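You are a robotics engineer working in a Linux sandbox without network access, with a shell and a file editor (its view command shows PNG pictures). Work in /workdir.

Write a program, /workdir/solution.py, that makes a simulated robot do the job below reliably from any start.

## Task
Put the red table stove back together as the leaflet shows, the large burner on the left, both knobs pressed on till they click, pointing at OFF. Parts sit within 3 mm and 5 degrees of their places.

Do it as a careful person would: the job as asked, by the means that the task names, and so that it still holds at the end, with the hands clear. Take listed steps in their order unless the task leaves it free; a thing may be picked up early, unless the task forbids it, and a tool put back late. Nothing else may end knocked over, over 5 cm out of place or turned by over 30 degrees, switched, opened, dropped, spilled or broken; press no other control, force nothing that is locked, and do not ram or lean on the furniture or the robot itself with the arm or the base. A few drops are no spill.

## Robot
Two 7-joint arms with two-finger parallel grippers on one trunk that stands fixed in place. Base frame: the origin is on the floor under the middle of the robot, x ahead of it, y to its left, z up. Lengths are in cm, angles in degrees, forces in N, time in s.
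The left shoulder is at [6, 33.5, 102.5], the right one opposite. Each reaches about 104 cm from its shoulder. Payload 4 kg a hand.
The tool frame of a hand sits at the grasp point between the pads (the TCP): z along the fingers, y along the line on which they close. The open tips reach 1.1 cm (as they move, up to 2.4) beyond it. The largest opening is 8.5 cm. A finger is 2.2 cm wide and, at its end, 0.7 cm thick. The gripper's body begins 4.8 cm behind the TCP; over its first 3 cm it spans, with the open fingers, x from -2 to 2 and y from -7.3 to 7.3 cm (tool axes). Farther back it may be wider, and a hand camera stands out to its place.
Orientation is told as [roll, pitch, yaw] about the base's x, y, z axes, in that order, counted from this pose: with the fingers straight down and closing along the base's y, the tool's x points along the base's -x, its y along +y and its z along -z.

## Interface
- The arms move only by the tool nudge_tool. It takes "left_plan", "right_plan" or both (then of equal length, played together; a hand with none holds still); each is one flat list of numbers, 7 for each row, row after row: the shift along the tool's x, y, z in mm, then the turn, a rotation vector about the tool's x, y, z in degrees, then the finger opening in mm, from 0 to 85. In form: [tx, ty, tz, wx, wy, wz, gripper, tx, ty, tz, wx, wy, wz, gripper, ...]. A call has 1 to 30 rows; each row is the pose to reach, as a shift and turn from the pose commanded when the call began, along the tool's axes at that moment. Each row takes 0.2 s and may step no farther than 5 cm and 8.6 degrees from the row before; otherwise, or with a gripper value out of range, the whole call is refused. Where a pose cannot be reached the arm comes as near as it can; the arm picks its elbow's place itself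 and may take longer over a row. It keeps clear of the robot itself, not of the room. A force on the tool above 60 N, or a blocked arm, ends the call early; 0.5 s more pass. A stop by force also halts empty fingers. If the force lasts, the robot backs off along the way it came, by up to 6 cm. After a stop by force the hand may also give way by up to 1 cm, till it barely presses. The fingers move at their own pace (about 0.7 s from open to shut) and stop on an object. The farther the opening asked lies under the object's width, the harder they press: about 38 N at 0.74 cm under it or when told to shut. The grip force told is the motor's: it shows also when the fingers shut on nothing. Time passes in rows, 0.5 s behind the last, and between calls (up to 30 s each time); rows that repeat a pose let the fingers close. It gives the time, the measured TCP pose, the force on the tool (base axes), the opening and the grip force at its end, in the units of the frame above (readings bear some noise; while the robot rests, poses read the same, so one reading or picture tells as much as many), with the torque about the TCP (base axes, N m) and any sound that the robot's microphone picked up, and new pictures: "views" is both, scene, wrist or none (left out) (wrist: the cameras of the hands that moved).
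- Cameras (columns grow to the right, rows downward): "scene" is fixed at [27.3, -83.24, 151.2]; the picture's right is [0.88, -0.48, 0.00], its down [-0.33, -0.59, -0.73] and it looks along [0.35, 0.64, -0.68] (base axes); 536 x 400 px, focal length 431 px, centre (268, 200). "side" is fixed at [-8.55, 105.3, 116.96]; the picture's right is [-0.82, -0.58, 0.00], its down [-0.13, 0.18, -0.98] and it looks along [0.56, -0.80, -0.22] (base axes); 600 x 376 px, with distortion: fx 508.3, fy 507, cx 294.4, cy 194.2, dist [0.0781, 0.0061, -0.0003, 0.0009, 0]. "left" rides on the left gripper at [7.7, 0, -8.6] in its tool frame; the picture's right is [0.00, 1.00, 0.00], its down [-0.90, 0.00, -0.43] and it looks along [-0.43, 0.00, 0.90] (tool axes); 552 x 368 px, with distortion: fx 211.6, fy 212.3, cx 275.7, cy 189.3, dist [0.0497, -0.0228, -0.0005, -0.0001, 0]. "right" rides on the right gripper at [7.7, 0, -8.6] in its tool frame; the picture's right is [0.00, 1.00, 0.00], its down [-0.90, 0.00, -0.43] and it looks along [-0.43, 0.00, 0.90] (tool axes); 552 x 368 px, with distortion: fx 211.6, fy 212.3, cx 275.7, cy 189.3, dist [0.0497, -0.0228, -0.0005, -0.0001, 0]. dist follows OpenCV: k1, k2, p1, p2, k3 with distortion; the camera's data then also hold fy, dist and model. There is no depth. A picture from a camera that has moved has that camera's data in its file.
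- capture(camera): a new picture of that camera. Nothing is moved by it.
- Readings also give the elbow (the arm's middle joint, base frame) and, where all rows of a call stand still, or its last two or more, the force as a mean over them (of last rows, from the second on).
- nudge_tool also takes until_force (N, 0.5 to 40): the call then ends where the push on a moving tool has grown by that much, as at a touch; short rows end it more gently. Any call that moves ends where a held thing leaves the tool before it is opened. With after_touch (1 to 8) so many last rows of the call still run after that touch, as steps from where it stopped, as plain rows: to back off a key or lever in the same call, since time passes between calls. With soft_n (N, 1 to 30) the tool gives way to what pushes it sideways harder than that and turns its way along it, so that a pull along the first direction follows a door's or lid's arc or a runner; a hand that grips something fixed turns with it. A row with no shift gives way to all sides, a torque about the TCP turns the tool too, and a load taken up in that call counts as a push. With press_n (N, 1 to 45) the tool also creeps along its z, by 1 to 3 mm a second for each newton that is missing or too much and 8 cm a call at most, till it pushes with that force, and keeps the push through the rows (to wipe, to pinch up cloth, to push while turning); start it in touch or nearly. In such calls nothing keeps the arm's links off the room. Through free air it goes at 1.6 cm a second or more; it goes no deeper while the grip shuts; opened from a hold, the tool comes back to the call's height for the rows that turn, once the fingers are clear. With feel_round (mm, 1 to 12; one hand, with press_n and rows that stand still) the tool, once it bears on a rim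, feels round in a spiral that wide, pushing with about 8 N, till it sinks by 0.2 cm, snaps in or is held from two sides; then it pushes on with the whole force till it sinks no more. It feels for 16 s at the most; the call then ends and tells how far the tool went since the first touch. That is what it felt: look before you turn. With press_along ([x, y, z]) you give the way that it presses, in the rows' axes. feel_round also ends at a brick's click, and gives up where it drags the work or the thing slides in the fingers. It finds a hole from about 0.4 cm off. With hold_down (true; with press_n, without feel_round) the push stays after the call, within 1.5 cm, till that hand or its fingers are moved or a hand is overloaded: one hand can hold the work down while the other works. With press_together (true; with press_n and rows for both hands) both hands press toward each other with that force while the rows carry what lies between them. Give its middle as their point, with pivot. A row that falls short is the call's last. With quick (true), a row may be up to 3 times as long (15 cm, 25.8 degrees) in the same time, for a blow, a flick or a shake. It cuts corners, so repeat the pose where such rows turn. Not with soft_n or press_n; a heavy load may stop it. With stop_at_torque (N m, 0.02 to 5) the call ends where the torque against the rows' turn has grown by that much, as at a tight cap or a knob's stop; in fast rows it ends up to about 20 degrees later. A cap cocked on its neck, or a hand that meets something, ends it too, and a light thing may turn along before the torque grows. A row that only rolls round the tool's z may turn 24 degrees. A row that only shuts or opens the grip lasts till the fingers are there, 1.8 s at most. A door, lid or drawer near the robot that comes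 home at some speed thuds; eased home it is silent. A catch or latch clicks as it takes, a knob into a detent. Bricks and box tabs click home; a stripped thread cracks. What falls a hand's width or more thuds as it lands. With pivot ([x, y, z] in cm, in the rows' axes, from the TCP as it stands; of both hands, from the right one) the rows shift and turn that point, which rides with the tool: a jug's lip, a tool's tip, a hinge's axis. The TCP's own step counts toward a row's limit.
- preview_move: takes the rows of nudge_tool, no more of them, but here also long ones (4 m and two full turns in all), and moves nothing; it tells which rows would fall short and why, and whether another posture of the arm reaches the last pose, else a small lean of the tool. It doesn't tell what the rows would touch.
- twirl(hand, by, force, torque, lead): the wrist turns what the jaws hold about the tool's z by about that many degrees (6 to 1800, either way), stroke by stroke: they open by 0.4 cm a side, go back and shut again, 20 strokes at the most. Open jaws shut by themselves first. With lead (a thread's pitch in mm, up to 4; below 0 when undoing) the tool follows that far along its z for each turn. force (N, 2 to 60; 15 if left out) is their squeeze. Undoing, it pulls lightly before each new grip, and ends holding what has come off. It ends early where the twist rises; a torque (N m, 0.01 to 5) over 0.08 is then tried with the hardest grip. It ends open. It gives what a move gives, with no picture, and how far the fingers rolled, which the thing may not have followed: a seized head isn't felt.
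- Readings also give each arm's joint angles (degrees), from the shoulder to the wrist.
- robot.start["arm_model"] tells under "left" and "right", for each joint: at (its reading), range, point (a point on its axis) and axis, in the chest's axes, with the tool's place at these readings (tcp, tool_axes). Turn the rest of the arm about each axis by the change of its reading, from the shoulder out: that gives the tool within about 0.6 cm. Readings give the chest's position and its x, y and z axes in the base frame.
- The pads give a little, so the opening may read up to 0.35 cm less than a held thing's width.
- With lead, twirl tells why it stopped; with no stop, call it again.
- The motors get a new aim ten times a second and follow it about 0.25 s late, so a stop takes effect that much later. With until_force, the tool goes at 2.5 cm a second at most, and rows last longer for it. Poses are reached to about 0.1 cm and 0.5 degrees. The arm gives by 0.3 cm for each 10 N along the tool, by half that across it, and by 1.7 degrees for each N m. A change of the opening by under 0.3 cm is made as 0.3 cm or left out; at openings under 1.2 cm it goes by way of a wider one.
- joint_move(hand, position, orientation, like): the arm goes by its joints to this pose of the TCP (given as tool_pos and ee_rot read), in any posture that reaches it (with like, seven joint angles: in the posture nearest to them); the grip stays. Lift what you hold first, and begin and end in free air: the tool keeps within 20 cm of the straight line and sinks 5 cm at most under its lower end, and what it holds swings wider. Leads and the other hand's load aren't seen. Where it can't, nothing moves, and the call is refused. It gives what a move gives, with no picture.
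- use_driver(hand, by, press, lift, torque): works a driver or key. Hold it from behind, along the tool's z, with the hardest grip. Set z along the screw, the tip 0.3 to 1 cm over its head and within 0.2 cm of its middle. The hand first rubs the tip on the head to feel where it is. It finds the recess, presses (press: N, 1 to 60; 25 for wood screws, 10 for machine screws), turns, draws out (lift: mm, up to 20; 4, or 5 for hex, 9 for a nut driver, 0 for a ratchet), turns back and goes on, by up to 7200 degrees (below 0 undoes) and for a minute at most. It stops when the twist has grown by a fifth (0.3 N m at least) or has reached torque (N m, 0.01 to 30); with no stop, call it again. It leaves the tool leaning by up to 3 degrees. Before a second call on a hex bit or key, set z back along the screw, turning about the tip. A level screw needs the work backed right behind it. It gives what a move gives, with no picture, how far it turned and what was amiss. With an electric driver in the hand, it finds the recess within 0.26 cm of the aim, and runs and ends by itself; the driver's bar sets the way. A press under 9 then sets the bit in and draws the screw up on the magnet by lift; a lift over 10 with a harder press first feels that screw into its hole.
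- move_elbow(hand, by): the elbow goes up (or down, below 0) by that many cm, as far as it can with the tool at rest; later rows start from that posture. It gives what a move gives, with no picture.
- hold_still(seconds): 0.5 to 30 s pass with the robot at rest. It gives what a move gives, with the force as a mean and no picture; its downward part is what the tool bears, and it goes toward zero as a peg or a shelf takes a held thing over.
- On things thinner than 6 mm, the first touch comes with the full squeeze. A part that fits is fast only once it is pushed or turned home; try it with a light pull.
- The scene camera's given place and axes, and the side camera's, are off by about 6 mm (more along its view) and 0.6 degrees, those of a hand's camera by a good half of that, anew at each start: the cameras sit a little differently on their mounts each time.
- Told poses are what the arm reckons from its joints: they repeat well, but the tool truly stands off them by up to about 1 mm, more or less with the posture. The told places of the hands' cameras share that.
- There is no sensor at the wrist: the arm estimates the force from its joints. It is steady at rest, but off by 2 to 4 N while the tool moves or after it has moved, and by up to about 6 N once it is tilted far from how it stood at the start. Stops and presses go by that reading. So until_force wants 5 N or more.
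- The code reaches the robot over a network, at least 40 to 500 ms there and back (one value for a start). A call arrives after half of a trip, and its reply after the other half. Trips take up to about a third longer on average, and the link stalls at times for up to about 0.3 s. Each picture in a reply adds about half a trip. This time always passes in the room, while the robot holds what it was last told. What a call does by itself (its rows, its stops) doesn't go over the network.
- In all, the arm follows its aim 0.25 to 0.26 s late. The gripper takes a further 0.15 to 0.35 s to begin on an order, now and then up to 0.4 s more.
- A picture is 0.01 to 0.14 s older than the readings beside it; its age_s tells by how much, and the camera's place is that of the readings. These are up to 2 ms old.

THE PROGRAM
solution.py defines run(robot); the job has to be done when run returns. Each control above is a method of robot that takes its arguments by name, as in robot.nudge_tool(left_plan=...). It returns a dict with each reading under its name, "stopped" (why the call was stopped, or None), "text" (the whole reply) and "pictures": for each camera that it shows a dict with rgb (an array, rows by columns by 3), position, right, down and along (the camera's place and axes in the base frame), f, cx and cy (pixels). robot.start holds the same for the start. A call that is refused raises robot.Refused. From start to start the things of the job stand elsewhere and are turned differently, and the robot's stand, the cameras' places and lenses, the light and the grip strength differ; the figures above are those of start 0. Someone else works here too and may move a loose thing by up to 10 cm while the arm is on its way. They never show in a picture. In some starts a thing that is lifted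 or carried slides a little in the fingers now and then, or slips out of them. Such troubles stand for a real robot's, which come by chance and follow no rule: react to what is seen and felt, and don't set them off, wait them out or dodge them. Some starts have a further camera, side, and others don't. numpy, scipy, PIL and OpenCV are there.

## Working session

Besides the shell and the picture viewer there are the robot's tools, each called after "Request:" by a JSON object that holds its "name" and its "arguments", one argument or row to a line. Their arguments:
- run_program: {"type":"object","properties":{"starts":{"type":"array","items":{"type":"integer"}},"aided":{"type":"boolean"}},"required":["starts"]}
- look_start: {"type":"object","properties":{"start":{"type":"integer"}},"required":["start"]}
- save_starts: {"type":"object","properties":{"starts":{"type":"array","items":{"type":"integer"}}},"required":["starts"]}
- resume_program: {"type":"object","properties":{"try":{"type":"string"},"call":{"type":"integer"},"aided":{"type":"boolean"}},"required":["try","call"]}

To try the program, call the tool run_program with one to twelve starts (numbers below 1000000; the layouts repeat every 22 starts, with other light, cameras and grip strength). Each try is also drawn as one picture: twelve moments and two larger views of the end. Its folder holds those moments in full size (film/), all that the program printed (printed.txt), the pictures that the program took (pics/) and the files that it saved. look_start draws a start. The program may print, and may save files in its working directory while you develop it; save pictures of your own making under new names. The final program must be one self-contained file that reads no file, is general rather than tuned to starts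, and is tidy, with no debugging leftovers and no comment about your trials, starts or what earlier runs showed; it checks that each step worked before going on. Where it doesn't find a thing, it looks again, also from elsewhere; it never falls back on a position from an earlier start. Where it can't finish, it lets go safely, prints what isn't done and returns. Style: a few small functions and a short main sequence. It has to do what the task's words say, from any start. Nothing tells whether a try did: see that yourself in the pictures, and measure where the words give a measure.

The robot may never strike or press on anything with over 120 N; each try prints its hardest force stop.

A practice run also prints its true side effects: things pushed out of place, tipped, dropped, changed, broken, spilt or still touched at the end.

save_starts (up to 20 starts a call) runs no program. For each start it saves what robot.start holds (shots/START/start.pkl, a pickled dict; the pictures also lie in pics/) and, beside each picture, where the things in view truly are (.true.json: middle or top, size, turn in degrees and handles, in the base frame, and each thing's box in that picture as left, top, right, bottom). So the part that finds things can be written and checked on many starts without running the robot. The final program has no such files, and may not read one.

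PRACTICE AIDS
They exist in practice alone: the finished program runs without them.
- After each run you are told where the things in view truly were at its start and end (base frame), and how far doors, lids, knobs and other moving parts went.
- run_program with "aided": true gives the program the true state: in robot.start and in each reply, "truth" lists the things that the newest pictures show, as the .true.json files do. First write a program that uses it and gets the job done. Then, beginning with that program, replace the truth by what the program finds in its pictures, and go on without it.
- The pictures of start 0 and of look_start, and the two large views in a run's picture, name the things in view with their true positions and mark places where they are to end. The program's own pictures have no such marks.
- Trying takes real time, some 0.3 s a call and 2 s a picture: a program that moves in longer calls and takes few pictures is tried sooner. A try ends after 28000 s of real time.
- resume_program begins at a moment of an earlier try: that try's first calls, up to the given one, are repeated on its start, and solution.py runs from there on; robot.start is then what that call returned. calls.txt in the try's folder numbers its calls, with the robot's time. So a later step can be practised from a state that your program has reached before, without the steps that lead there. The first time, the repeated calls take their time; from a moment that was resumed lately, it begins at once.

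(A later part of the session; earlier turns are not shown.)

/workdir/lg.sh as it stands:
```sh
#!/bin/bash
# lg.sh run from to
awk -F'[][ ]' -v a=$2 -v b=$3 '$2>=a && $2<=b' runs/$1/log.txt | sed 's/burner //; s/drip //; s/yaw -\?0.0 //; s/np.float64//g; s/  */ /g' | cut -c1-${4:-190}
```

```bash
cd /workdir; sed -n 1000,1500p core.py
```

```text
    for arm in cell.arms:
        for x, y, height, heading, tilt in ((-17, -6, 30, -25, 18), (-17, 16, 32, -10, 15),
                                            (3, 38, 37, 0, 28), (-11, 42, 36, 0, 15)):
            point = apply(cell.stove, np.array([x + shift / 2, (y - shift) * arm.sign, -STOVE_HEIGHT]))
            views.append(cell.look(arm, point, height, heading * arm.sign, tilt))
    kinds = [step.kind for step in cell.steps_left()]
    cell.loose = merged(cell.loose, spot_parts(cell, views, kinds), kinds)
    cell.leaflet = cell.leaflet or spot_leaflet(cell, views)


# ---------------------------------------------------------------- choosing a grasp

@dataclass
class Plan:
    cost: float
    arm: Arm
    grip: Grip
    tilt: float
    pick_heading: float
    place_heading: float
    goal: np.ndarray


IMPOSSIBLE = 500


def awkwardness(cell, arm, part, pose, stances, opening):
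    """A cost for holding the part near that pose in each stance: reach, twist and nearness to other things."""
    points = np.array([apply(hand_pose(stance), hand_hull(opening)) for stance in stances])
    twist, roll = np.abs(wrap(stances[:, 3] - arm.bearing(pose[:3, 3]))), np.abs(stances[:, 5])
    crowded = (stances[:, 1] - cell.park_stance(cell.other(arm))[1]) * arm.sign < 22
    astray = (np.abs(apply(inv(cell.stove), points)[..., 1]) > WORK_HALF_WIDTH).any(axis=1)
    strain = np.maximum(arm.strain(stances), arm.strain(raised(stances, 7)))
    sunk = (cell.ground(points) - points[..., 2]).max(axis=1)
    cost = (0.1 * twist + 0.5 * np.maximum(roll - 20, 0) + 60 * astray + 100 * np.maximum(sunk - 0.15, 0)
            + IMPOSSIBLE * ((twist > 125) | (roll > 55) | crowded | (strain > 0)))
    for pad, penalty in ((0.2, 150), (0.6, 25), (1.3, 8)):
        tops = cell.surface(points, pad, but=part, axis=pose[:3, 3])
        depth = ((tops > apply(pose, part.kind.hull())[:, 2].min() + 0.4) * (tops + pad - points[..., 2])).max(axis=1)
        cost += penalty * (depth > 0) * (1 + depth / 3)
    return cost


def choose_plan(cell, part, grips, goals, tilts=range(10, 56, 5), best_tilt=15):
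    """The easiest way to take the part to one of the goals, if possible one that has not been tried."""
    def costs_at(pose):
        headings = wrap(yaw_of(pose) + np.arange(0, 360, grip.step))
        stances = np.array([grip.stance(pose, heading, tilt) for heading in headings])
        return headings, awkwardness(cell, arm, part, pose, stances, grip.opening)

    plans = []
    for arm, grip, tilt in product(cell.arms, grips, tilts):
        picks, pick_costs = costs_at(part.pose)
        pick_costs += 4 * sum(np.abs(wrap(picks - old.pick_heading)) < 25 for old in part.tried if old.arm is arm)
        for goal in goals:
            places, place_costs = costs_at(goal)
            swing = places - picks[:, None]
            costs = (pick_costs[:, None] + place_costs + 0.02 * np.abs(swing)
                     + 0.3 * np.abs(wrap(yaw_of(part.pose) + swing - yaw_of(goal), part.kind.period)))
            pick, place = np.unravel_index(costs.argmin(), costs.shape)
            plans.append(Plan(costs.min() + 0.5 * abs(tilt - best_tilt), arm, grip, tilt, picks[pick], places[place], goal))
    return min(plans, key=lambda plan: plan.cost)


def handy_spots(cell, part, near):
    """A few free places for the part on the table, close to the robot and to that point."""
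    places = grid(12, 45, 3) + [TABLE_FRONT + 19.5, 0, -STOVE_HEIGHT]
    feet = apply(cell.stove, places[places[:, 0] > TABLE_FRONT + part.kind.radius])
    free = feet[cell.surface(feet, part.kind.radius + 2.5, but=part) <= feet[:, 2] + 0.1]
    return sorted(free, key=lambda foot: norm((foot - near)[:2]) + 1.5 * foot[0])[:3]


# ---------------------------------------------------------------- handling a part

def look_closely(cell, plan, pose, heading, height, aside=0):
    point = pose[:3, 3] + height * UP + aside * toward(heading + 90)
    return cell.look(plan.arm, point, 15.5, heading, plan.tilt)


def aim_at(cell, plan, step):
    """Measures the step's goal from where the hand will put the part."""
    for aside in (0, 3, -3):
        if step.landmark is None:
            view = look_closely(cell, plan, plan.goal, plan.place_heading, 0, aside)
            label = locate_label(view, cell.stove @ upright(step.spot + LABEL_FROM_SPINDLE), (0.65, 0.6, 0.6))
            axis = None if label is None else label - cell.stove[:3, :3] @ LABEL_FROM_SPINDLE
        else:
            guess = cell.stove @ upright(step.spot + step.landmark_level * UP)
            view = look_closely(cell, plan, guess, plan.place_heading, step.landmark.face[0, 2], aside)
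            found = locate([view], step.landmark, guess, lying(0.3), colour=0)
            axis = None if found is None else found[:3, 3]
        if axis is not None:
            cell.aims[step] = make_pose(np.r_[axis[:2], plan.goal[2, 3]], plan.goal[:3, :3])
            return
    raise Setback("its place is not as it should be")


def measure_load(arm):
    """Measures anew how the held part sits in the fingers. Gives how far it has shifted."""
    load, view = arm.load, arm.view()
    pinch = hand_pose(arm.stance * [1, 1, 1, 1, 0, 1])
    pinch[:3, 3] = apply(arm.pose, np.array([0.4, 0, fingertip(arm.width) - 0.4]))
    for play in np.outer((1, 3), load.grip.play):
        pose = locate([view], load.part.kind.shape, arm.pose @ load.gripped, play, pinch, span=0, colour=0)
        if pose is not None:
            before, load.pose = load.pose, inv(arm.pose) @ pose
            return norm((load.pose - before)[:3, 3])
    if load.grip.back or load.grip.side:
        load.sag = 1.2 * load.part.kind.radius
        raise Setback("it has swung round in the fingers")
    return 0


def clear_of(stance, distance):
    """The stance drawn back, up and along the roll of the fingers."""
    return stance + np.r_[-distance * hand_pose(stance * [1, 1, 1, 1, 0, 1])[:3, 2], 0, 0, 0]


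def measure_part(cell, plan, part):
    """Measures a lying part from where the hand will grip it. Gives the heading to grip it by."""
    view = look_closely(cell, plan, part.pose, plan.pick_heading, part.kind.height)
    pose = locate([view], part.kind.shape, part.pose, lying(0.5), span=180 if part.kind is KNOB else 20, colour=0)
    turn = 180 if pose is None else wrap(yaw_of(pose) - yaw_of(part.pose))
    if abs(turn) > 25:
        raise Setback("it is not where it was")
    part.pose = pose
    return plan.pick_heading + turn


def pick_up(cell, plan, part):
    """Grips and lifts the part."""
    arm, grip = plan.arm, plan.grip
    part.tried.append(plan)
    heading = measure_part(cell, plan, part) if lean_of(part.pose) < STEEP else plan.pick_heading
    grasp = grip.stance(part.pose, heading, plan.tilt)
    cell.park(cell.other(arm))
    arm.opening = grip.opening
    cell.travel(arm, clear_of(grasp, 2.5))
    arm.settle(clear_of(grasp, 2.5))
    arm.follow([grasp], pace=0.5, until_force=10)
    if arm.stance[2] > grasp[2] + 0.3:
        raise Setback("the fingers met something")
    arm.grip(grip)
    arm.take(part, grip)
    arm.follow([raised(arm.stance, 1.2)], pace=0.5)
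    measure_load(arm)


def let_go(arm):
    grip = arm.load.grip
    arm.unload()
    arm.set_fingers(grip.opening - 0.2 * (grip.width > 1))
    arm.follow([clear_of(arm.stance, 2.5)], pace=1)


def set_down(cell, arm, pose):
    """Puts the held part down on the table in that pose. One that hangs is drawn backward till it lies flat."""
    part, stance = arm.load.part, stance_of(pose @ inv(arm.load.pose))
    outward = (pose[:3, 3] - stance[:3]) * [1, 1, 0] / part.kind.radius
    cell.carry(arm, stance + np.r_[arm.load.sag * outward, 0, 0, 0])
    arm.follow([raised(stance, -0.1 - lean_of(pose) / 50)], pace=0.3, until_force=7)
    let_go(arm)
    part.pose = pose


def put_aside(cell, arm):
    """Sets the held part down on a free spot, as upright as the arm can hold it there."""
    load, level, options = arm.load, stance_of(inv(arm.load.pose)), []
    solid = np.r_[apply(load.pose, load.part.kind.hull()), hand_hull(arm.width)]
    for spot, lean in product(handy_spots(cell, load.part, arm.stance[:3]), range(0, 91, 10)):
        stances = []
        for heading in range(-120, 121, 20):
            angles = np.r_[heading, level[4] - np.sign(level[4]) * lean, level[5]]
            hand = hand_pose(np.r_[0 * UP, angles])
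            stances.append(np.r_[spot - np.r_[(hand @ load.pose)[:2, 3], apply(hand, solid)[:, 2].min()], angles])
        costs = lean + awkwardness(cell, arm, load.part, upright(spot), np.array(stances), load.grip.opening)
        options += zip(costs, stances)
    if not options:
        raise Setback("there is no room to put it down")
    set_down(cell, arm, hand_pose(min(options, key=lambda option: option[0])[1]) @ load.pose)


def sideways(arm, camera_angle, origin):
    """A frame whose z points to the arm's side and whose x is turned that far from upward to forward."""
    x, z = toward(90 - camera_angle)[[0, 2, 1]], toward(90 * arm.sign)
    return make_pose(origin, np.c_[x, np.cross(z, x), z])


def exchange(giver, taker):
    """The hands meet, fingers crossed, and the part changes hands."""
    part, outward = giver.load.part, toward(90 * taker.sign)
    grip = part.kind.other_side.grips[0]
    offer = sideways(giver, 125, MEETING) @ hand_pose(stance_for(giver.load, np.eye(4), 0))
    grasp = sideways(taker, 35, MEETING - (part.kind.height + 0.3) * outward) @ hand_pose(grip.stance(np.eye(4), 0, 10))
    taker.opening = grip.opening
    taker.glide(upright(12 * outward) @ grasp)
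    giver.glide(upright(-12 * outward) @ offer)
    giver.settle(stance_of(offer))
    taker.settle(stance_of(upright(3.5 * outward) @ grasp))
    if taker.follow([stance_of(grasp)], pace=0.5, until_force=12):
        raise Setback("the hands did not meet as they should")
    taker.grip(grip)
    giver.unload()
    part.turn_over()
    taker.take(part, grip)


def hand_over(cell, giver):
    """Passes a part that is held upside down to the other hand, which takes it by its top."""
    taker = cell.other(giver)
    cell.carry(giver, cell.park_stance(giver))
    cell.park(giver)
    try:
        exchange(giver, taker)
    finally:
        for arm in sorted(cell.arms, key=lambda arm: arm.load is not None):
            if not arm.load:
                arm.set_fingers(WIDE_OPEN)
            if arm.stance[1] * arm.sign < 8:
                arm.follow([arm.stance + np.r_[12 * toward(90 * arm.sign), 0, 0, 0]], pace=2)
            arm.glide(hand_pose(cell.park_stance(arm)))
    measure_load(taker)
    return taker


def stance_for(load, goal, heading):
    """The stance near that heading which holds the part upright at the goal."""
    turn = wrap(heading - stance_of(goal @ inv(load.pose))[3])
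    return stance_of(goal @ upright(0 * UP, turn - wrap(turn, load.part.kind.period)) @ inv(load.pose))


def sits(pose, goal, slack=0.3, rise=0.3):
    """Whether a part in that pose is in its place, or no more than rise over it."""
    error = inv(goal) @ pose
    return norm(error[:2, 3]) < slack and -0.3 < error[2, 3] < rise and lean_of(error) < 7


def line_up(arm, goal, heading):
    """Holds the part level, just over its place. Gives the stance in which it will be home."""
    gap = arm.load.part.kind.depth + 0.35
    measure_load(arm)
    for _ in range(3):
        arm.settle(raised(stance_for(arm.load, goal, heading), gap))
        if measure_load(arm) < 0.1:
            break
    arm.settle(raised(stance_for(arm.load, goal, heading), gap))
    return stance_for(arm.load, goal, heading)


def insert(cell, plan, step):
    """Lowers the held part into its place, and presses it on if it has to snap. Further tries are
    aimed a little along the camera's line of sight, which is what a picture tells least well."""
    arm, goal = plan.arm, cell.goal(step)
    cell.carry(arm, stance_for(arm.load, goal, plan.place_heading))
    clear = arm.stance[2]
    sight = (apply(arm.pose, CAMERA) - goal[:3, 3]) * [1, 1, 0]
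    for shift in (0, 0.16, -0.16):
        stance = line_up(arm, upright(shift * sight / norm(sight)) @ goal, plan.place_heading)
        arm.follow([raised(stance, -0.1)], pace=0.25, until_force=7)
        if arm.stance[2] - stance[2] > 0.45 * step.kind.depth:
            arm.press_down(10, 5, feel_round=4)
        measure_load(arm)
        entered = sits(arm.pose @ arm.load.pose, goal, rise=(0.75 if step.snaps else 0.5) * step.kind.depth)
        if entered and (not step.snaps or any(arm.press_down(force, 15) for force in (32, 42))):
            return
        arm.follow([np.r_[arm.stance[:2], clear, arm.stance[3:]]], pace=0.5)
    raise Setback("it did not go in")


def free_hands(cell):
    """Puts down whatever a hand still holds, opens the fingers and lifts them off."""
    for arm in cell.arms:
        with suppress(Setback):
            if arm.load:
                put_aside(cell, arm)
        with suppress(Setback):
            if arm.load:
                arm.follow([raised(arm.stance, -10)], pace=0.5, until_force=7)
                arm.unload()
        if arm.opening < WIDE_OPEN:
            with suppress(Setback):
                arm.set_fingers(min(arm.width + 1.2, WIDE_OPEN))
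            with suppress(Setback):
                arm.follow([raised(arm.stance, 7)], pace=2)


# ---------------------------------------------------------------- the job

def look_around(cell, point, distance, sides):
    """Views of a point by the nearer hand, one from each of these sides."""
    arm = min(cell.arms, key=lambda arm: norm(arm.shoulder - point))
    return [cell.look(arm, point + 0.3 * distance * toward(side), distance, arm.bearing(point), 20) for side in sides]


def is_home(cell, step):
    """Whether the step's part is seen sitting in its place."""
    goal = cell.goal(step)
    for sides in ((-90, 90), (-140, 140)):
        views = look_around(cell, goal[:3, 3] + step.kind.height * UP, 15.5, np.array(sides, float))
        pose = locate(views, step.kind.shape, goal, (0.15, 0.15, 0.02, 0.3, 0.3, 5))
        if pose is not None and sits(pose, goal, 0.4) and abs(wrap(yaw_of(pose) - yaw_of(goal), step.kind.period)) < 4.5:
            return True
    return False


def lifts_to_rest(cell, part, points):
    """How far these points of a part have to rise to rest on the ground, and on what else lies there."""
    return [(floor - points[..., 2]).max(axis=-1) for floor in (cell.ground(points, -1), cell.surface(points, 0, part))]


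def resting_places(cell, part, kind, leans, scatter):
    """Shifts and turns, drawn at random, that lay a part at rest with these leans round where it is thought to be."""
    random, count = np.random.default_rng(0), len(leans)
    turns = (Rotation.from_rotvec(leans[:, None] * toward(random.uniform(0, 360, count)), degrees=True)
             * Rotation.from_rotvec(random.uniform(0, kind.period, (count, 1)) * UP, degrees=True))
    scatter = np.where((leans > 0) & (leans < 60), scatter / 2, scatter)[:, None]
    feet = part.middle + scatter * random.normal(size=(count, 3)) - turns.apply(kind.height / 2 * UP)
    low, high = lifts_to_rest(cell, part, apply(make_pose(feet, turns.as_matrix()), kind.bearing_points()))
    feet[:, 2] += low + (high - low) * random.uniform(-0.6, 1, count).clip(0)
    return np.c_[feet, turns.as_rotvec(degrees=True)]


def likely_poses(cell, views, kind, shape, places):
    """A few poses near these places, not sunk in the ground, where the shape fits the edges and its colour stands out."""
    def promise(changes):
        poses = motion(changes)
        middles = upright(poses[:, :3, 3] + kind.height / 2 * poses[:, :3, 2])
        contrast = np.mean([view.colour_match(shape.face, poses) - view.colour_match(halo, middles) for view in views], 0)
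        sunk = cell.ground(middles[:, :3, 3], -1) - apply(poses, kind.bearing_points())[..., 2].min(axis=1)
        return likeness(views, shape, poses) + 0.15 * contrast - 0.5 * np.maximum(sunk - 0.1, 0)

    halo = patch(shape.face[0, 3], [kind.radius + 0.9], 0, range(0, 360, 45))
    best = fittest(promise, places, np.r_[0.3, 0.3, 0.3, 5, 5, 5], (2, 1.5, 1, 1, 0.7, 0.5, 0.3), brood=12)
    return motion(best[np.sort(np.unique(best[:, :3].round(), axis=0, return_index=True)[1])[:8]])


def ways_to_lie(cell, views, part, kind, toppled, scatter):
    """The poses, face up or toppled, in which the views may show a part of that kind, each with its evidence."""
    shape, least, most = (kind.side_view, 65, 135) if toppled else (kind.shape, -55, 80)
    places = resting_places(cell, part, kind, np.linspace(least, most, 30000).clip(0), scatter)
    for start in likely_poses(cell, views, kind, shape, places):
        pose = locate(views, shape, start, (0.25, 0.25, 0.15, 4, 4, 8), span=180, draws=800)
        if pose is None or not least - 3 < lean_of(pose) < most + 5:
            continue
        ground = cell.ground(pose[:3, 3])
        if abs(pose[2, 3] - ground) < 0.8 and lean_of(pose) < 15:
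            flat = locate(views, shape, upright(np.r_[pose[:2, 3], ground], yaw_of(pose)), lying(0.2), draws=800)
            if flat is not None:
                yield 1.25 * evidence(views, shape, flat), Part(kind, flat)
        low, high = lifts_to_rest(cell, part, apply(pose, kind.bearing_points()))
        if pose[2, 3] > ground + 0.1 and low < 0.5 and high > -0.6:
            weight = evidence(views, shape, pose) + toppled * max(0, evidence(views, kind.shape, pose)) / 2
            yield weight, Part(kind, upright(max(low, -0.08) * UP) @ pose)


def likeliest_way(cell, views, part, scatter):
    """How the views most likely show a part near where it is thought to be, and the evidence for it."""
    others = [other for other in cell.parts()
              if other is not part and (other in cell.loose or other.kind.name == part.kind.name)]
    best = 0, part
    for toppled, kind in product((False, True), filter(None, (part.kind, part.kind.other_side))):
        if not toppled or (kind.side_view and best[0] < PLAINLY_SEEN):
            for weight, way in ways_to_lie(cell, views, part, kind, toppled, scatter):
                if weight > best[0] and all(norm(way.middle - other.middle) > 1.3 for other in others):
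                    best = weight, way
    return best


def views_from_outside(cell, part, turn):
    """Three views of where a part is thought to be, from the side that is away from the stove."""
    x, y, _ = apply(inv(cell.stove), part.middle)
    outward = yaw_of(cell.stove) + (90 * np.sign(y) if abs(y) - STOVE_HALF[1] > -x - STOVE_HALF[0] else 180)
    point = np.r_[part.middle[:2], cell.ground(part.middle) + part.kind.height]
    return look_around(cell, point, 17 + part.kind.radius, outward + turn + np.array([-70, 0, 70]))


def search(cell, part, turn):
    """Looks for a part round where it was. Where it is not plainly seen, the best guess gets a second look."""
    last_known = part.kind, part.pose
    for enough, side, scatter in ((PLAINLY_SEEN, turn, 4 + 0.4 * part.kind.radius), (FAIRLY_SEEN, 15 - turn / 2, 1.2)):
        weight, way = likeliest_way(cell, views_from_outside(cell, part, side), part, scatter)
        part.kind, part.pose, part.in_doubt = way.kind, way.pose, weight < enough
        if not HARDLY_SEEN < weight < enough:
            break
    if part.in_doubt:
        part.kind, part.pose = last_known


def find(cell, step, turn):
    """The loose part for this step. One that is in doubt is looked for where it was, then everywhere."""
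    def choice():
        return max((part for part in cell.loose if part.kind.name == step.kind.name), default=None,
                   key=lambda part: (part.in_doubt, part.pose[1, 3] * step.spot[1]))

    for everywhere in (False, True):
        if everywhere:
            survey(cell)
        part = choice()
        if part and part.in_doubt:
            search(cell, part, turn + 40 * everywhere)
        if part and not part.in_doubt:
            return part
    raise Setback("it was not found")


def set_right(cell, part):
    """Puts a part that has fallen over upright on the table."""
    if part.kind.upside_down and lean_of(part.pose) > 45:
        part.turn_over()
    tilts = range(0, 46, 5) if part.kind.upside_down else range(-65, 150, 10)
    plan = choose_plan(cell, part, part.kind.turning_grips or part.kind.grips, [part.pose], tilts, best_tilt=5)
    pick_up(cell, plan, part)
    put_aside(cell, hand_over(cell, plan.arm) if part.kind.upside_down else plan.arm)
    part.in_doubt = True
    cell.park(plan.arm)


def bring_nearer(cell, part, plan):
    """Moves a part that is hard to take to its goal to a handier spot. Gives the plan from there on."""
    spots = [upright(spot, yaw_of(plan.goal)) for spot in handy_spots(cell, part, (part.middle + plan.goal[:3, 3]) / 2)]
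    detour = spots and plan.cost > IMPOSSIBLE / 5 and choose_plan(cell, part, part.kind.turning_grips or part.kind.grips, spots)
    if not detour or detour.cost > plan.cost - 60:
        return plan
    pick_up(cell, detour, part)
    set_down(cell, detour.arm, upright(detour.goal[:3, 3], yaw_of(part.pose) + detour.place_heading - detour.pick_heading))
    return choose_plan(cell, part, part.kind.grips, [plan.goal])


def put_on(cell, step, part):
    """One try at putting the part in its place."""
    if not step.snaps and sits(part.pose, cell.goal(step)) and is_home(cell, step):
        return
    plan = bring_nearer(cell, part, choose_plan(cell, part, step.kind.grips, [cell.goal(step)]))
    if norm((part.pose - plan.goal)[:2, 3]) > 2 * part.kind.radius + 2:
        aim_at(cell, plan, step)
    pick_up(cell, plan, part)
    insert(cell, plan, step)
    let_go(plan.arm)
    if not is_home(cell, step):
        raise Setback("it does not sit right")


def install(cell, step):
    """Does one step, looking again after each setback."""
    for count in range(ATTEMPTS):
        part = None
        try:
            part = find(cell, step, turn=40 * (count % 3 - 1))
            if part.kind.upside_down or lean_of(part.pose) > STEEP:
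                print(f"{step.name}: it has fallen over; setting it right")
                set_right(cell, part)
                continue
            put_on(cell, step, part)
            cell.loose.remove(part)
            cell.placed[step] = Part(step.kind, cell.goal(step))
            return
        except Setback as setback:
            print(f"{step.name}: {setback}; looking again")
            free_hands(cell)
            if part:
                part.in_doubt = True
    raise GiveUp(f"the {step.name} could not be put on")


def get_ready(cell):
    """Unfolds the arms, finds the stove and calibrates the hand cameras on it."""
    views = []
    for arm in cell.arms:
        arm.unfold()
    for arm in cell.arms:
        view = arm.view()
        balance_colours(arm, view)
        views.append(arm.redrawn(view))
    find_stove(cell, views)
    for arm in cell.arms:
        calibrate(cell, arm)


def stand_back(cell):
    free_hands(cell)
    for arm in cell.arms:
        with suppress(Setback):
            if cell.stove is not None:
                cell.park(arm)


def run(robot):
    cell = Cell(robot, leaflet_steps())
    try:
        get_ready(cell)
        for step in cell.steps:
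            install(cell, step)
    except (GiveUp, Setback, robot.Refused) as reason:
        print(f"Stopping: {reason}")
    stand_back(cell)
    left = [step.name for step in cell.steps_left()]
    print("Not done: " + ", ".join(left) if left else "The stove is together.")
```

```bash
cd /workdir; cat dev.py
```

```text
# ================= dev hooks (not part of the final program)
import pickle, time, sys
np.set_printoptions(precision=2, suppress=True, linewidth=200)
LOG = dict(views=[], fits=[], calls=[], truth=[])
LINES = []
STATE = dict(truth=[], n=0, t=0)
_print = print
def note(*a):
    open('live.txt', 'a').write('[%d %.0fs] ' % (STATE['n'], STATE['t']) + ' '.join(str(x) for x in a) + '\n')
    LINES.append('[%d %.0fs] ' % (STATE['n'], STATE['t']) + ' '.join(str(x) for x in a))
def print(*a):
    note('>>>', *a)
    if 'test drop' not in a[0]: _print('[%d]' % STATE['n'], *a)
class Spy:
    def __init__(s, robot): s._r = robot; s.start = robot.start; s.Refused = robot.Refused
    def __getattr__(s, name):
        def call(**kw):
            w0 = time.time(); r = getattr(s._r, name)(**kw); STATE[name] = STATE.get(name, 0) + time.time() - w0; STATE['n'] += 1; STATE['t'] = r.get('time', STATE['t'])
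            tr = r.get('truth')
            if tr:
                tr = tr['things'] if isinstance(tr, dict) else tr; names = {t['name'] for t in tr}
                STATE['truth'] = tr + [t for t in STATE['truth'] if t['name'] not in names or ('knob' in t['name'] and sum(u['name'] == t['name'] for u in tr) < 2 and min(norm(np.array(u['centre']) - t['centre']) for u in tr if u['name'] == t['name']) > 5)]
                STATE['truth'] = STATE['truth'][:22]
            if name == 'joint_move': note('  swing', kw['hand'], np.round(kw['position']), np.round(r[kw['hand'] + '_joint angles']))
            if sys._getframe(2).f_code.co_name == 'glide':
                h = [k for k in kw if 'plan' in k][0][:-5]; note('  glide', h, np.round(r[h + '_tool_pos'], 1), np.round(r[h + '_joint angles']), r[h + '_elbow'])
            ex = [l for l in r['text'].split('\n') if l and not l.startswith(('left_', 'right_', 'chest', 'time')) and 'joints allow' not in l]
            opts = {k: v for k, v in kw.items() if 'plan' not in k and k != 'press_along'}
            if name == 'move_elbow': ex = ['ELBOW']
            if ex and name != 'capture': note('  text', opts, [e[:95] for e in ex])
            LOG['calls'].append((name, kw, {k: v for k, v in r.items() if k not in ('pictures', 'truth')}))
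            return r
        return call
_vi = View.__init__
def _view_init(s, picture, mount, balance, hidden):
    _vi(s, picture, mount, balance, hidden); s.id = len(LOG['views'])
    LOG['views'].append(dict(position=picture['position'], along=picture['along'], mount=mount, balance=balance, hidden=hidden, truth=STATE['truth'], call=STATE['n']))
View.__init__ = _view_init
def _kinds(): return list(dict.fromkeys(k for s in _steps() for k in (s.kind, s.kind.other_side) if k))
_steps, _install = leaflet_steps, install
def install(cell, step):
    if any(w in step.name for w in __SKIP__): return
    if DROP.get('only') and DROP['only'] not in step.kind.name and not (DROP['only'] == 'knob' and step.kind is BEZEL) and not (DROP['only'] in ('crown', 'cap') and 'cup' in step.name) and not (DROP['only'] == 'cap' and 'crown' in step.name) and not (DROP['only'] == 'support' and 'ring' in step.name): return
    try: _install(cell, step)
    except GiveUp as e:
        if not DROP['on']: raise
        print('GAVE UP %s' % e)
def _name(shape):
    for k in _kinds():
        if k.shape is shape: return k.name + '^' * k.upside_down, k
    for n, s in SEATS.items():
        if s is shape: return n + ' seat', None
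    return 'rim', None
def _true(kind, p):
    c = [t for t in STATE['truth'] if (kind.name in t['name'] and not (kind is KNOB and 'bezel' in t['name']))]
    return min(c, key=lambda t: norm(np.array(t['centre']) - p)) if c else None
def _err(kind, pose):
    mid = apply(pose, UP * kind.height / 2); t = _true(kind, mid)
    if t is None: return ''
    off = {90: 45, 360: 90}.get(kind.period, 0)
    return 'err %s yaw %.1f lean %.1f/%s' % (mid - t['centre'], wrap(yaw_of(pose) - t['yaw'] - off, kind.period), lean_of(pose), t['tilt'])
_fit, _locate, _last = fit, locate, []
def fit(*a):
    r = _fit(*a); _last.append(r); return r
def locate(views, shape, guess, spread, pivot=None, span=20, **kw):
    del _last[:]; r = _locate(views, shape, guess, spread, pivot, span, **kw)
    p, share, _ = max(_last, key=lambda x: x[1] + (r is not None and x[0] is r)); name, kind = _name(shape); who = sys._getframe(1).f_code.co_name.replace('measure_load', 'in_hand')
    sc = likeness(views, shape, p[None])[0]; col = views[0].colour_match(shape.face, p)
    LOG['fits'].append(dict(views=[v.id for v in views], name=name, shape=(shape.rims, shape.face, shape.spokes, shape.marks), pose=p, share=share, spread=spread, pivot=pivot, span=span, kw=kw, who=who, score=sc, guess=guess, ok=r is not None))
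    if who not in ('sightings', 'ways_to_lie'):
        note('  fit', who, name, 'v%d' % views[0].id, 'sc %.2f sh %.2f col %.1f' % (sc, share, col), 'mv', (p - guess)[:3, 3], _err(kind, p) if kind else '', '' if r is not None else 'NONE')
    return r
def _wrap(name, show):
    f = globals()[name]
    def g(*a, **k):
        t0 = time.process_time(); r = f(*a, **k); show(r, time.process_time() - t0, *a); return r
    globals()[name] = g
_wrap('calibrate', lambda r, t, cell, arm: note('calib', arm.side, arm.mount, cell.stove[:3, 3], '%.2f' % yaw_of(cell.stove), arm.balance))
_wrap('survey', lambda r, t, cell, *a: note('survey %.1fs' % t, cell.leaflet, len(cell.loose), [(p.kind.name, p.pose[:3, 3].round(1).tolist(), _err(p.kind, p.pose)) for p in cell.loose if _true(p.kind, p.pose[:3, 3]) is None or norm(apply(p.pose, UP * p.kind.height / 2) - _true(p.kind, p.pose[:3, 3])['centre']) > .4]))
_wrap('choose_plan', lambda p, t, cell, part, *a: note('PLAN', part.kind.name, 'cost %.0f' % p.cost, p.arm.side, 'tilt', p.tilt, 'h %.0f->%.0f' % (p.pick_heading, p.place_heading), 'roll', p.grip.roll, '%.1fs' % t))
_wrap('search', lambda r, t, cell, part, *a: note('  search %.0fs' % t, part.kind.name, 'DOUBT' if part.in_doubt else 'UD'[1 - part.kind.upside_down], _err(part.kind, part.pose), part.middle))
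_wrap('exchange', lambda r, t, g, a: note('  exchanged', a.width, a.reading[a.side + '_contact_force'], g.reading[g.side + '_contact_force']))
_wrap('aim_at', lambda g, t, cell, plan, step: note('  aim', (cell.goal(step) - plan.goal)[:3, 3]))
_follow = Arm.follow
def _f(s, stances, pace=4.0, **o):
    r = _follow(s, stances, pace, **o); e = s.stance - stances[-1]
    if (o and r) or norm(e[:3]) > .4 or norm(e[3:]) > 1.5: note('  follow', sys._getframe(1).f_code.co_name, o, 'off', e, 'F', s.reading[s.side + '_contact_force'], 'w', s.width)
    return r
Arm.follow = _f
DROP = dict(on=__DROP__, armed=None, rng=np.random.default_rng(__SEED__), done=set())
def _drop(arm):
    part = arm.load.part; grip = arm.load.grip; DROP['armed'] = None; DROP['done'].add(DROP['step']); arm.unload(); arm.set_fingers(grip.opening)
    note('DROP', part.kind.name, part.pose[:3, 3]); raise Setback('test drop')
def _edge_drop(cell, step, part):
    rng = np.random.default_rng([__SEED__, len(DROP['done']), int(abs(part.pose[0, 3]))]); r = part.kind.radius; h = STOVE_HALF + rng.uniform(0.1, 0.8 * r)
    feet = [np.array([-h[0], y, 0]) for y in np.arange(-19, 20, 2.) if r > 4 or rng.random() < .5] + [np.array([x, s * h[1], 0]) for x in np.arange(-9, 8, 2.) for s in (-1, 1)]
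    feet = apply(cell.stove, np.array(feet))
    gap = [min(min(norm(f[:2] - p.pose[:2, 3]) - p.kind.radius - r for p in cell.parts() if p is not part), 3) - 0.02 * norm(f - part.pose[:3, 3]) for f in feet]
    goal = upright(feet[np.argmax(gap)], yaw_of(part.pose))
    plan = choose_plan(cell, part, part.kind.turning_grips or part.kind.grips, [goal]); arm = plan.arm
    pick_up(cell, plan, part)
    cell.carry(arm, stance_of(upright(goal[:3, 3], yaw_of(part.pose) + plan.place_heading - plan.pick_heading) @ inv(arm.load.pose)))
    _drop(arm)
_put_on, _line_up, _carry = put_on, line_up, Cell.carry
def put_on(cell, step, part):
    DROP['step'] = step
    if DROP.get('only', '') not in step.kind.name: return _put_on(cell, step, part)
    if DROP['on'] == 2 and step not in DROP['done']: _edge_drop(cell, step, part)
    if DROP['on'] and step not in DROP['done'] and not DROP['armed']:
        DROP['rng'] = np.random.default_rng([__SEED__, len(DROP['done']), int(abs(part.pose[0, 3]))]); DROP['armed'] = DROP['rng'].choice(['carry', 'carry', 'carry', 'hover'])
    return _put_on(cell, step, part)
def line_up(arm, goal, heading):
    r = _line_up(arm, goal, heading)
    if DROP['armed'] == 'hover': _drop(arm)
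    return r
def _f2(s, stances, pace=4.0, **o):
    if DROP['armed'] == 'carry' and sys._getframe(1).f_code.co_name == 'carry':
        path = np.array([s.stance, *stances]); m = np.r_[0, np.cumsum(norm(np.diff(path[:, :3], axis=0), axis=1) + 1e-6)]
        cut = np.linspace(0, DROP['rng'].random() ** .6 * m[-1], 60)[1:]
        _follow(s, list(np.transpose([np.interp(cut, m, c) for c in path.T])), pace); _drop(s)
    r = _follow(s, stances, pace, **o); e = s.stance - stances[-1]
    if (o and r) or norm(e[:3]) > .4 or norm(e[3:]) > 1.5: note('  follow', sys._getframe(1).f_code.co_name, o, 'off', e, 'F', s.reading[s.side + '_contact_force'], 'w', s.width)
    return r
Arm.follow = _f2
_ALL = _kinds()
class _P(pickle.Pickler):
    def persistent_id(s, o): return _ALL.index(o) if isinstance(o, Kind) else 'robot' if isinstance(o, Spy) else o.__name__ if isinstance(o, type) and globals().get(o.__name__) is o and o.__name__ != 'Rotation' else None
def _dump(cell):
    for a in cell.arms: a.reading = {k: v for k, v in a.reading.items() if k not in ('pictures', 'truth')}
    _P(open('state_%d.pkl' % STATE['n'], 'wb')).dump((cell, DROP, STATE['truth']))
def _load(robot, path):
    u = pickle.Unpickler(open(path, 'rb')); u.persistent_load = lambda i: robot if i == 'robot' else globals()[i] if isinstance(i, str) else _ALL[i]
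    cell, drop, STATE['truth'] = u.load(); DROP['done'] = drop['done']; STATE['n'] = int(path.split('_')[-1][:-4]); return cell
_find = find
def find(cell, *a, **k):
    if STATE['n'] > STATE.setdefault('n0', STATE['n']) + __CAP__: raise GiveUp('dev cap')
    _dump(cell); return _find(cell, *a, **k)
_run = run
if __RESUME__:
    def _run(robot):
        global Cell, get_ready
        cell = _load(robot, '/workdir/runs/' + __RESUME__); cell.steps, steps = cell.steps_left(), cell.steps
        Cell, get_ready = lambda *a: cell, lambda cell: None
        _run0(robot)
_run0 = run
def run(robot):
    w0 = time.time()
    import os; note('cwd', os.getcwd())
    if DROP['on'] == 9:
        n = int(os.getcwd().rstrip('/').split('start')[-1]) if 'start' in os.getcwd() else 0
        DROP['on'], DROP['only'] = (2, ('ring', 'cup', 'crown', 'cap', 'support', 'bezel', 'knob')[n % 10 % 7]) if n >= 1000 else (0, '')
    try: _run(Spy(robot))
    finally:
        note('wall %.0f cpu %.0f' % (time.time() - w0, time.process_time()), {k: round(v) for k, v in STATE.items() if k not in ('truth', 'n', 't', 'n0')})
        open('log.txt', 'w').write('\n'.join(LINES) + '\n'); pickle.dump(LOG, open('log.pkl', 'wb'))
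```

```bash
cd /workdir; ./lg.sh 024_start1006 130 330 200
```

```text
[139 298s] survey 12.9s ((20.5), (-15.5), (25.5)) 12 [('knob', [74.6, 37.7, 74.0], 'err [ 0.41 -0.31 0.05] yaw -112.0 lean 0.0/128')]
[152 342s] search 36s knob D err [ 0.06 -0.08 0.05] yaw -174.5 lean 129.5/128 [74.26 37.92 75.25]
[152 342s] >>> left knob: it has fallen over; setting it right
[152 342s] PLAN knob cost 1765 right tilt 145 h 105->105 roll 0 2.2s
[154 368s] text {} ['right hand out of reach, approached as far as the arm can: row 10 (row 10: joint 6 at its end (']
[154 368s] >>> left knob: the hand does not get there; looking again
[156 370s] text {} ['right hand out of reach, approached as far as the arm can: row 2 (row 2: joint 6 at its end (1 ']
[169 402s] search 37s knob D err [ 0.08 -0.09 0.05] yaw 176.7 lean 128.5/128 [74.28 37.91 75.25]
[169 402s] >>> left knob: it has fallen over; setting it right
[169 402s] PLAN knob cost 1749 left tilt -65 h 22->22 roll 0 3.0s
[171 433s] text {'hand': 'left', 'by': 20} ['ELBOW']
[172 435s] text {'until_force': 10} ['stopped in row 8 (left hand): the force on the tool changed by as much as was asked; the comman']
[172 435s] follow pick_up {'until_force': 10} off [ 0.5 0.39 1.06 -0.02 -0.05 0.69] F [-1.1, 2.2, -0.8] w 5.0
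[172 435s] >>> left knob: the fingers met something; looking again
[179 450s] text {'hand': 'left', 'by': 20} ['ELBOW']
[190 480s] search 38s knob D err [ 0.09 -0.09 0.06] yaw 173.3 lean 130.4/128 [74.29 37.91 75.26]
[190 480s] >>> left knob: it has fallen over; setting it right
[190 480s] PLAN knob cost 1704 left tilt -65 h 18->18 roll 0 1.9s
[192 505s] text {'hand': 'left', 'by': 20} ['ELBOW']
[193 507s] text {'until_force': 10} ['stopped in row 8 (left hand): the force on the tool changed by as much as was asked; the comman']
[193 507s] follow pick_up {'until_force': 10} off [ 0.42 0.41 1.09 0.24 -0.59 0.42] F [-0.9, 1.5, -0.2] w 5.0
[193 507s] >>> left knob: the fingers met something; looking again
[200 522s] text {'hand': 'left', 'by': 20} ['ELBOW']
[211 549s] search 33s knob D err [ 0.08 -0.08 0.06] yaw 174.2 lean 128.9/128 [74.28 37.92 75.26]
[211 549s] >>> left knob: it has fallen over; setting it right
[211 549s] PLAN knob cost 1720 left tilt -65 h 19->19 roll 0 2.1s
[213 573s] text {'hand': 'left', 'by': 20} ['ELBOW']
[214 575s] follow pick_up {'until_force': 10} off [ 0.36 0.28 0.88 0.17 -0.46 1.23] F [0.6, 4.0, 6.1] w 5.0
[214 575s] >>> left knob: the fingers met something; looking again
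[216 579s] follow free_hands {} off [-0.25 0.01 -1.03 -0.06 0.4 -1.43] F [-0.8, 1.2, -3.7] w 6.2
[218 585s] text {'hand': 'left', 'by': 20} ['ELBOW']
[229 612s] search 31s knob D err [ 0.08 -0.08 0.05] yaw -5.0 lean 129.7/128 [74.28 37.92 75.25]
[229 612s] >>> left knob: it has fallen over; setting it right
[229 612s] PLAN knob cost 1647 left tilt 85 h -160->-160 roll 0 1.7s
[230 630s] text {} ['left hand out of reach, approached as far as the arm can: row 11 (row 11: joint 4 at its end (1']
[230 630s] >>> left knob: the hand does not get there; looking again
[232 639s] text {} ['left hand out of reach, approached as far as the arm can: row 3 (row 3: joint 4, 6 at its end (']
[244 668s] search 36s knob D err [ 0.08 -0.08 0.06] yaw -3.5 lean 128.2/128 [74.28 37.92 75.26]
[244 668s] >>> left knob: it has fallen over; setting it right
[244 668s] PLAN knob cost 1747 left tilt -65 h 21->21 roll 0 2.6s
[246 697s] text {'hand': 'left', 'by': 20} ['ELBOW']
[250 703s] text {'until_force': 10} ['stopped in row 7 (left hand): the force on the tool changed by as much as was asked; the comman']
[250 703s] follow pick_up {'until_force': 10} off [ 0.51 0.44 1.04 0.47 -0.26 0.46] F [-1.5, 0.4, -1.2] w 5.0
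[250 703s] >>> left knob: the fingers met something; looking again
[254 712s] text {'hand': 'left', 'by': 20} ['ELBOW']
[265 735s] search 24s knob D err [ 0.09 -0.11 0.07] yaw -178.1 lean 126.8/128 [74.29 37.89 75.27]
[265 735s] >>> left knob: it has fallen over; setting it right
[265 735s] PLAN knob cost 1811 left tilt 145 h 102->102 roll 0 1.3s
[266 751s] text {} ['left hand out of reach, approached as far as the arm can: row 13 (row 13: joint 4 at its end (1']
[266 751s] >>> left knob: the hand does not get there; looking again
[268 758s] text {} ['left hand out of reach, approached as far as the arm can: row 4 (row 4: joint 4, 6 at its end (']
[268 758s] >>> GAVE UP the left knob could not be put on
[280 782s] search 23s knob D err [ 0.1 -0.08 0.05] yaw 175.4 lean 128.7/128 [74.3 37.92 75.25]
[280 782s] >>> right knob: it has fallen over; setting it right
[280 782s] PLAN knob cost 1747 left tilt -65 h 20->20 roll 0 1.5s
[282 803s] text {'hand': 'left', 'by': 20} ['ELBOW']
[284 807s] text {'until_force': 10} ['stopped in row 8 (left hand): the force on the tool changed by as much as was asked; the comman']
[284 807s] follow pick_up {'until_force': 10} off [ 0.45 0.32 1.03 0.14 -0.01 0.37] F [-1.4, 1.9, -1.9] w 5.0
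[284 807s] >>> right knob: the fingers met something; looking again
[288 816s] text {'hand': 'left', 'by': 20} ['ELBOW']
[299 837s] search 23s knob D err [ 0.08 -0.11 0.04] yaw 0.8 lean 129.6/128 [74.28 37.89 75.24]
[299 837s] >>> right knob: it has fallen over; setting it right
[299 837s] PLAN knob cost 1740 left tilt 85 h -154->-154 roll 0 1.3s
[300 852s] text {} ['left hand out of reach, approached as far as the arm can: row 10 (row 10: the arm is stretched;']
[300 852s] >>> right knob: the hand does not get there; looking again
[302 856s] text {} ['left hand out of reach, approached as far as the arm can: row 3 (row 3: joint 4, 6 at its end (']
[314 880s] search 22s knob D err [ 0.07 -0.09 0.09] yaw -174.1 lean 127.5/128 [74.27 37.91 75.29]
[314 880s] >>> right knob: it has fallen over; setting it right
[314 880s] PLAN knob cost 1403 left tilt -65 h 16->16 roll 0 1.4s
[316 898s] text {'hand': 'left', 'by': 20} ['ELBOW']
[317 900s] text {'until_force': 10} ['stopped in row 7 (left hand): the force on the tool changed by as much as was asked; the comman']
[317 900s] follow pick_up {'until_force': 10} off [ 0.2 0.28 0.87 0.09 -0.7 0.13] F [-1.4, 0.3, 1.3] w 5.0
[317 900s] >>> right knob: the fingers met something; looking again
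[321 909s] text {'hand': 'left', 'by': 20} ['ELBOW']
```

```bash
cd /workdir; ./lg.sh 024_start1016 110 410 200
```

```text
[121 266s] search 37s knob D err [ 0.11 -0.08 0.08] yaw -6.3 lean 129.3/128 [61.71 9.52 75.28]
[121 266s] >>> left knob: it has fallen over; setting it right
[121 266s] PLAN knob cost 685 left tilt -65 h -35->-35 roll 0 2.6s
[123 295s] text {'hand': 'left', 'by': 20} ['ELBOW']
[124 297s] >>> left knob: the fingers met something; looking again
[126 302s] follow free_hands {} off [-0.09 -0.04 -0.42 0.61 -0.27 -0.32] F [-1.5, 0.4, -1.3] w 6.2
[138 332s] search 34s knob D err [ 0.09 -0.09 0.06] yaw 0.9 lean 128.3/128 [61.69 9.51 75.26]
[138 332s] >>> left knob: it has fallen over; setting it right
[138 332s] PLAN knob cost 716 left tilt -65 h -28->-28 roll 0 2.0s
[140 357s] text {'hand': 'left', 'by': 20} ['ELBOW']
[141 359s] follow pick_up {'until_force': 10} off [ 0.23 0.07 0.51 -0.05 0.5 0.49] F [0.1, 0.4, 7.3] w 5.0
[141 359s] >>> left knob: the fingers met something; looking again
[143 364s] follow free_hands {} off [-0.08 -0.05 -0.63 0.11 -0.4 -0.63] F [-0.4, -1.3, -1.9] w 6.2
[145 369s] text {'hand': 'left', 'by': 20} ['ELBOW']
[156 399s] search 37s knob D err [ 0.1 -0.07 0.09] yaw 174.8 lean 128.1/128 [61.7 9.53 75.29]
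[156 399s] >>> left knob: it has fallen over; setting it right
[156 399s] PLAN knob cost 698 left tilt -65 h -34->-34 roll 0 2.2s
[158 425s] text {'hand': 'left', 'by': 20} ['ELBOW']
[159 427s] follow pick_up {'until_force': 10} off [ 0.15 0.09 0.37 -0.13 0.1 0.58] F [-0.4, 0.8, 5.2] w 5.0
[159 427s] >>> left knob: the fingers met something; looking again
[163 436s] text {'hand': 'left', 'by': 20} ['ELBOW']
[174 465s] search 38s knob D err [ 0.09 -0.08 0.1 ] yaw 173.4 lean 127.9/128 [61.69 9.52 75.3 ]
[174 465s] >>> left knob: it has fallen over; setting it right
[174 465s] PLAN knob cost 697 left tilt -65 h -36->-36 roll 0 1.7s
[176 492s] text {'hand': 'left', 'by': 20} ['ELBOW']
[178 496s] >>> left knob: the fingers met something; looking again
[188 529s] text {'hand': 'left', 'by': 20} ['ELBOW']
[193 533s] search 31s knob D err [ 0.1 -0.09 0.06] yaw 0.4 lean 129.1/128 [61.7 9.51 75.26]
[193 533s] >>> left knob: it has fallen over; setting it right
[193 533s] PLAN knob cost 717 right tilt 145 h 121->121 roll 0 1.6s
[200 563s] fit in_hand knob v71 sc 0.00 sh 0.00 col 1.0 mv [-0. -0. -0.] err [ 0.06 -0.14 0.03] yaw 0.4 lean 129.1/128 NONE
[200 563s] fit in_hand knob v71 sc 0.00 sh 0.00 col 1.0 mv [-0. -0. -0.] err [ 0.06 -0.14 0.03] yaw 0.4 lean 129.1/128 NONE
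[202 576s] text {} ['right hand out of reach, approached as far as the arm can: row 20 (row 20: joint 4 at its end (']
[202 576s] >>> left knob: the hand does not get there; looking again
[203 578s] text {} ['right hand out of reach, approached as far as the arm can: row 2 (row 2: joint 4 at its end (1 ']
[204 580s] text {'until_force': 7} ['right hand out of reach, approached as far as the arm can: row 5 (row 5: joint 4 at its end (1 ', 'the right forearm leant on something, up to 17 N']
[205 581s] text {} ['the right forearm leant on something, up to 14 N', 'heard: thud']
[206 583s] text {} ['the right forearm leant on something, up to 13 N']
[206 583s] follow free_hands {} off [ 0.16 -0.25 -3.07 -0.27 -0.42 -1.22] F [7.3, -0.9, -4.0] w 4.56
[207 594s] follow travel {} off [ 0.14 0.05 1.1 0.03 -0.6 0.94] F [-0.1, 0.1, 0.8] w 4.56
[208 596s] text {'hand': 'right', 'by': 20} ['ELBOW']
[220 625s] search 36s knob D err [-12.9 -20.3 2.37] yaw 177.9 lean 56.5/128 [57.2 6. 77.57]
[220 625s] >>> left knob: it has fallen over; setting it right
[220 625s] PLAN knob cost 416 right tilt 55 h 27->27 roll 0 2.7s
[225 660s] >>> left knob: the fingers did not get it; looking again
[227 673s] text {} ['right hand out of reach, approached as far as the arm can: row 17 (row 17: joint 4 at its end (']
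[228 675s] text {'until_force': 7} ['right hand out of reach, approached as far as the arm can: row 5 (row 5: joint 4 at its end (1 ']
[229 677s] text {} ['heard: thud']
[230 679s] follow free_hands {} off [-0.12 -0.11 -2.64 -0.3 0.65 -1.77] F [7.4, 0.3, -5.2] w 2.32
[231 684s] follow travel {} off [ 0.59 -0.02 0.44 0.22 -1.19 1.51] F [-0.2, 0.2, 0.0] w 2.32
[237 690s] search 11s knob DOUBT err [ -9.1 -21.1 2.37] yaw -105.1 lean 56.5/0 [57.2 6. 77.57]
[241 709s] text {'hand': 'left', 'by': 20} ['ELBOW']
[255 730s] text {'hand': 'right', 'by': 20} ['ELBOW']
[256 730s] survey 10.3s ((14.5), (-11.0), (30.0)) 12 [('large ring', [59.5, 20.4, 74.0], 'err [0.35 0.2 0.02] lean 0.0/0'), ('large cup', [70.5, 25.2, 74.0], 'err [ 0.96 0.07 -0.38] yaw -0.0 lean 0.0/
[263 748s] search 6s knob D err [ 0.13 -0.04 0.07] yaw 0.3 lean 0.0/0 [66.43 27.06 75.27]
[263 748s] PLAN knob cost 273 left tilt 25 h -18->-0 roll 0 0.2s
[263 748s] PLAN knob cost 330 left tilt 25 h -18->-0 roll 0 1.2s
[265 759s] aim [ 0.09 -0.01 0. ]
[267 762s] fit measure_part knob v93 sc 0.62 sh 1.00 col 0.9 mv [-0.05 0.03 0. ] err [ 0.08 -0.02 0.07] yaw 0.5 lean 0.0/0 
[272 771s] fit in_hand knob v94 sc 0.14 sh 0.91 col 0.8 mv [-0.04 -0.03 0.02] err [0.02 0.06 0.06] yaw -0.5 lean 0.1/0 
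[275 781s] fit in_hand knob v95 sc 0.17 sh 1.00 col 0.9 mv [ 0.04 -0.03 -0.01] err [0.05 0.01 0.49] yaw -0.2 lean 0.2/1 
[277 783s] fit in_hand knob v96 sc 0.21 sh 1.00 col 0.9 mv [ 0.04 -0.07 -0.01] err [0.06 0.05 0.5 ] yaw -0.2 lean 0.2/1 
[278 786s] text {'until_force': 7} ['stopped in row 9 (left hand): the force on the tool changed by as much as was asked; the comman']
[278 786s] follow insert {'until_force': 7} off [ 0.04 -0.03 0.74 0.06 -0.02 0. ] F [-0.5, -0.2, 0.8] w 1.2
[279 803s] text {'press_n': 10, 'feel_round': 4} ['the left tool went since the first touch: [-0.28, 0.09, -0.15]']
[280 803s] fit in_hand knob v97 sc 0.08 sh 0.91 col 0.8 mv [ 0.05 -0.07 0.01] err [-0.01 0. 0.38] lean 1.6/5 
[281 807s] text {'press_n': 32} ['heard: snap']
[283 811s] follow let_go {} off [-0.52 0.48 -2.68 0.23 -2.31 0.79] F [-1.2, 0.9, 2.9] w 2.64
[288 820s] fit is_home knob v98 sc 0.46 sh 0.99 col 0.7 mv [-0.1 0.03 0. ] err [-0.07 0. -0.02] yaw -1.0 lean 0.0/0 
[288 820s] PLAN knob cost 2 right tilt 15 h -24->-24 roll 0 0.6s
[289 826s] follow travel {} off [-0.3 -0.05 -0.29 -0.17 -0.2 0.48] F [-0.2, 0.3, -1.2] w 8.53
[290 826s] fit measure_part knob v100 sc 0.62 sh 1.00 col 0.9 mv [0.05 0.17 0. ] err [-0.01 0.04 0.07] yaw -0.4 lean 0.0/0 
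[295 834s] fit in_hand knob v101 sc 0.43 sh 0.94 col 0.9 mv [-0.02 0.05 -0.05] err [-0.06 0.08 -0.04] yaw -0.4 lean 0.2/0 
[297 842s] DROP knob [ 66.74 -36.27 81.39]
[297 842s] >>> right knob: test drop; looking again
[314 874s] search 22s knob D err [0. 0.67 0.23] yaw 94.4 lean 115.8/90 [ 67.2 -36.13 75.93]
[314 874s] >>> right knob: it has fallen over; setting it right
[314 874s] PLAN knob cost 1198 right tilt 145 h 35->35 roll 0 1.4s
[316 894s] text {'hand': 'right', 'by': 20} ['ELBOW']
[317 896s] text {'until_force': 10} ['stopped in row 8 (right hand): the force on the tool changed by as much as was asked; the comma']
[317 896s] follow pick_up {'until_force': 10} off [-0.05 -0.7 0.46 -0.5 -0.01 -0.09] F [-1.4, -1.9, 3.7] w 5.04
[317 896s] >>> right knob: the fingers met something; looking again
[334 931s] search 22s knob D err [ 0.62 -0. 0.21] yaw -14.9 lean 92.6/90 [ 67.82 -36.8 75.91]
[334 931s] >>> right knob: it has fallen over; setting it right
[334 931s] PLAN knob cost 1562 right tilt -35 h 76->76 roll 0 1.3s
[336 949s] text {'until_force': 10} ['stopped in row 6 (right hand): the force on the tool changed by as much as was asked; the comma']
[336 949s] follow pick_up {'until_force': 10} off [ 0.21 -0.01 1.34 -0.05 -0.21 -0.38] F [-0.1, -0.1, 4.3] w 5.0
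[336 949s] >>> right knob: the fingers met something; looking again
[353 983s] search 22s knob D err [-0.1 0.6 -0.07] yaw 59.2 lean 120.4/90 [ 67.1 -36.2 75.63]
[353 983s] >>> right knob: it has fallen over; setting it right
[353 983s] PLAN knob cost 1099 right tilt 145 h 60->60 roll 0 1.2s
[359 1007s] fit in_hand knob v120 sc 0.00 sh 0.00 col 0.6 mv [ 0. 0. -0.] err [ 0.06 0.58 -0.07] yaw 60.3 lean 120.5/90 NONE
[359 1007s] fit in_hand knob v120 sc 0.09 sh 0.67 col 0.9 mv [ 0.31 -1.5 -1.63] err [ 0.25 -0.74 -1.25] yaw 69.6 lean 98.2/90 
[372 1047s] text {'hand': 'right', 'by': 20} ['ELBOW']
[379 1063s] search 21s knob DOUBT err [-0.41 -1.72 0.93] yaw 63.8 lean 50.0/180 [ 55.09 -60.92 76.13]
[397 1102s] survey 9.9s ((14.5), (-11.0), (30.0)) 11 [('large ring', [59.5, 20.4, 74.0], 'err [0.35 0.2 0.02] lean 0.0/0'), ('large cup', [70.5, 25.2, 74.0], 'err [ 0.86 0.37 -0.38] yaw -0.0 lean 0.0/
[409 1134s] search 21s knob DOUBT err [-0.24 0.02 0.07] yaw 42.0 lean 0.0/180 [ 55.26 -59.18 75.27]
[409 1134s] >>> right knob: it was not found; looking again
```

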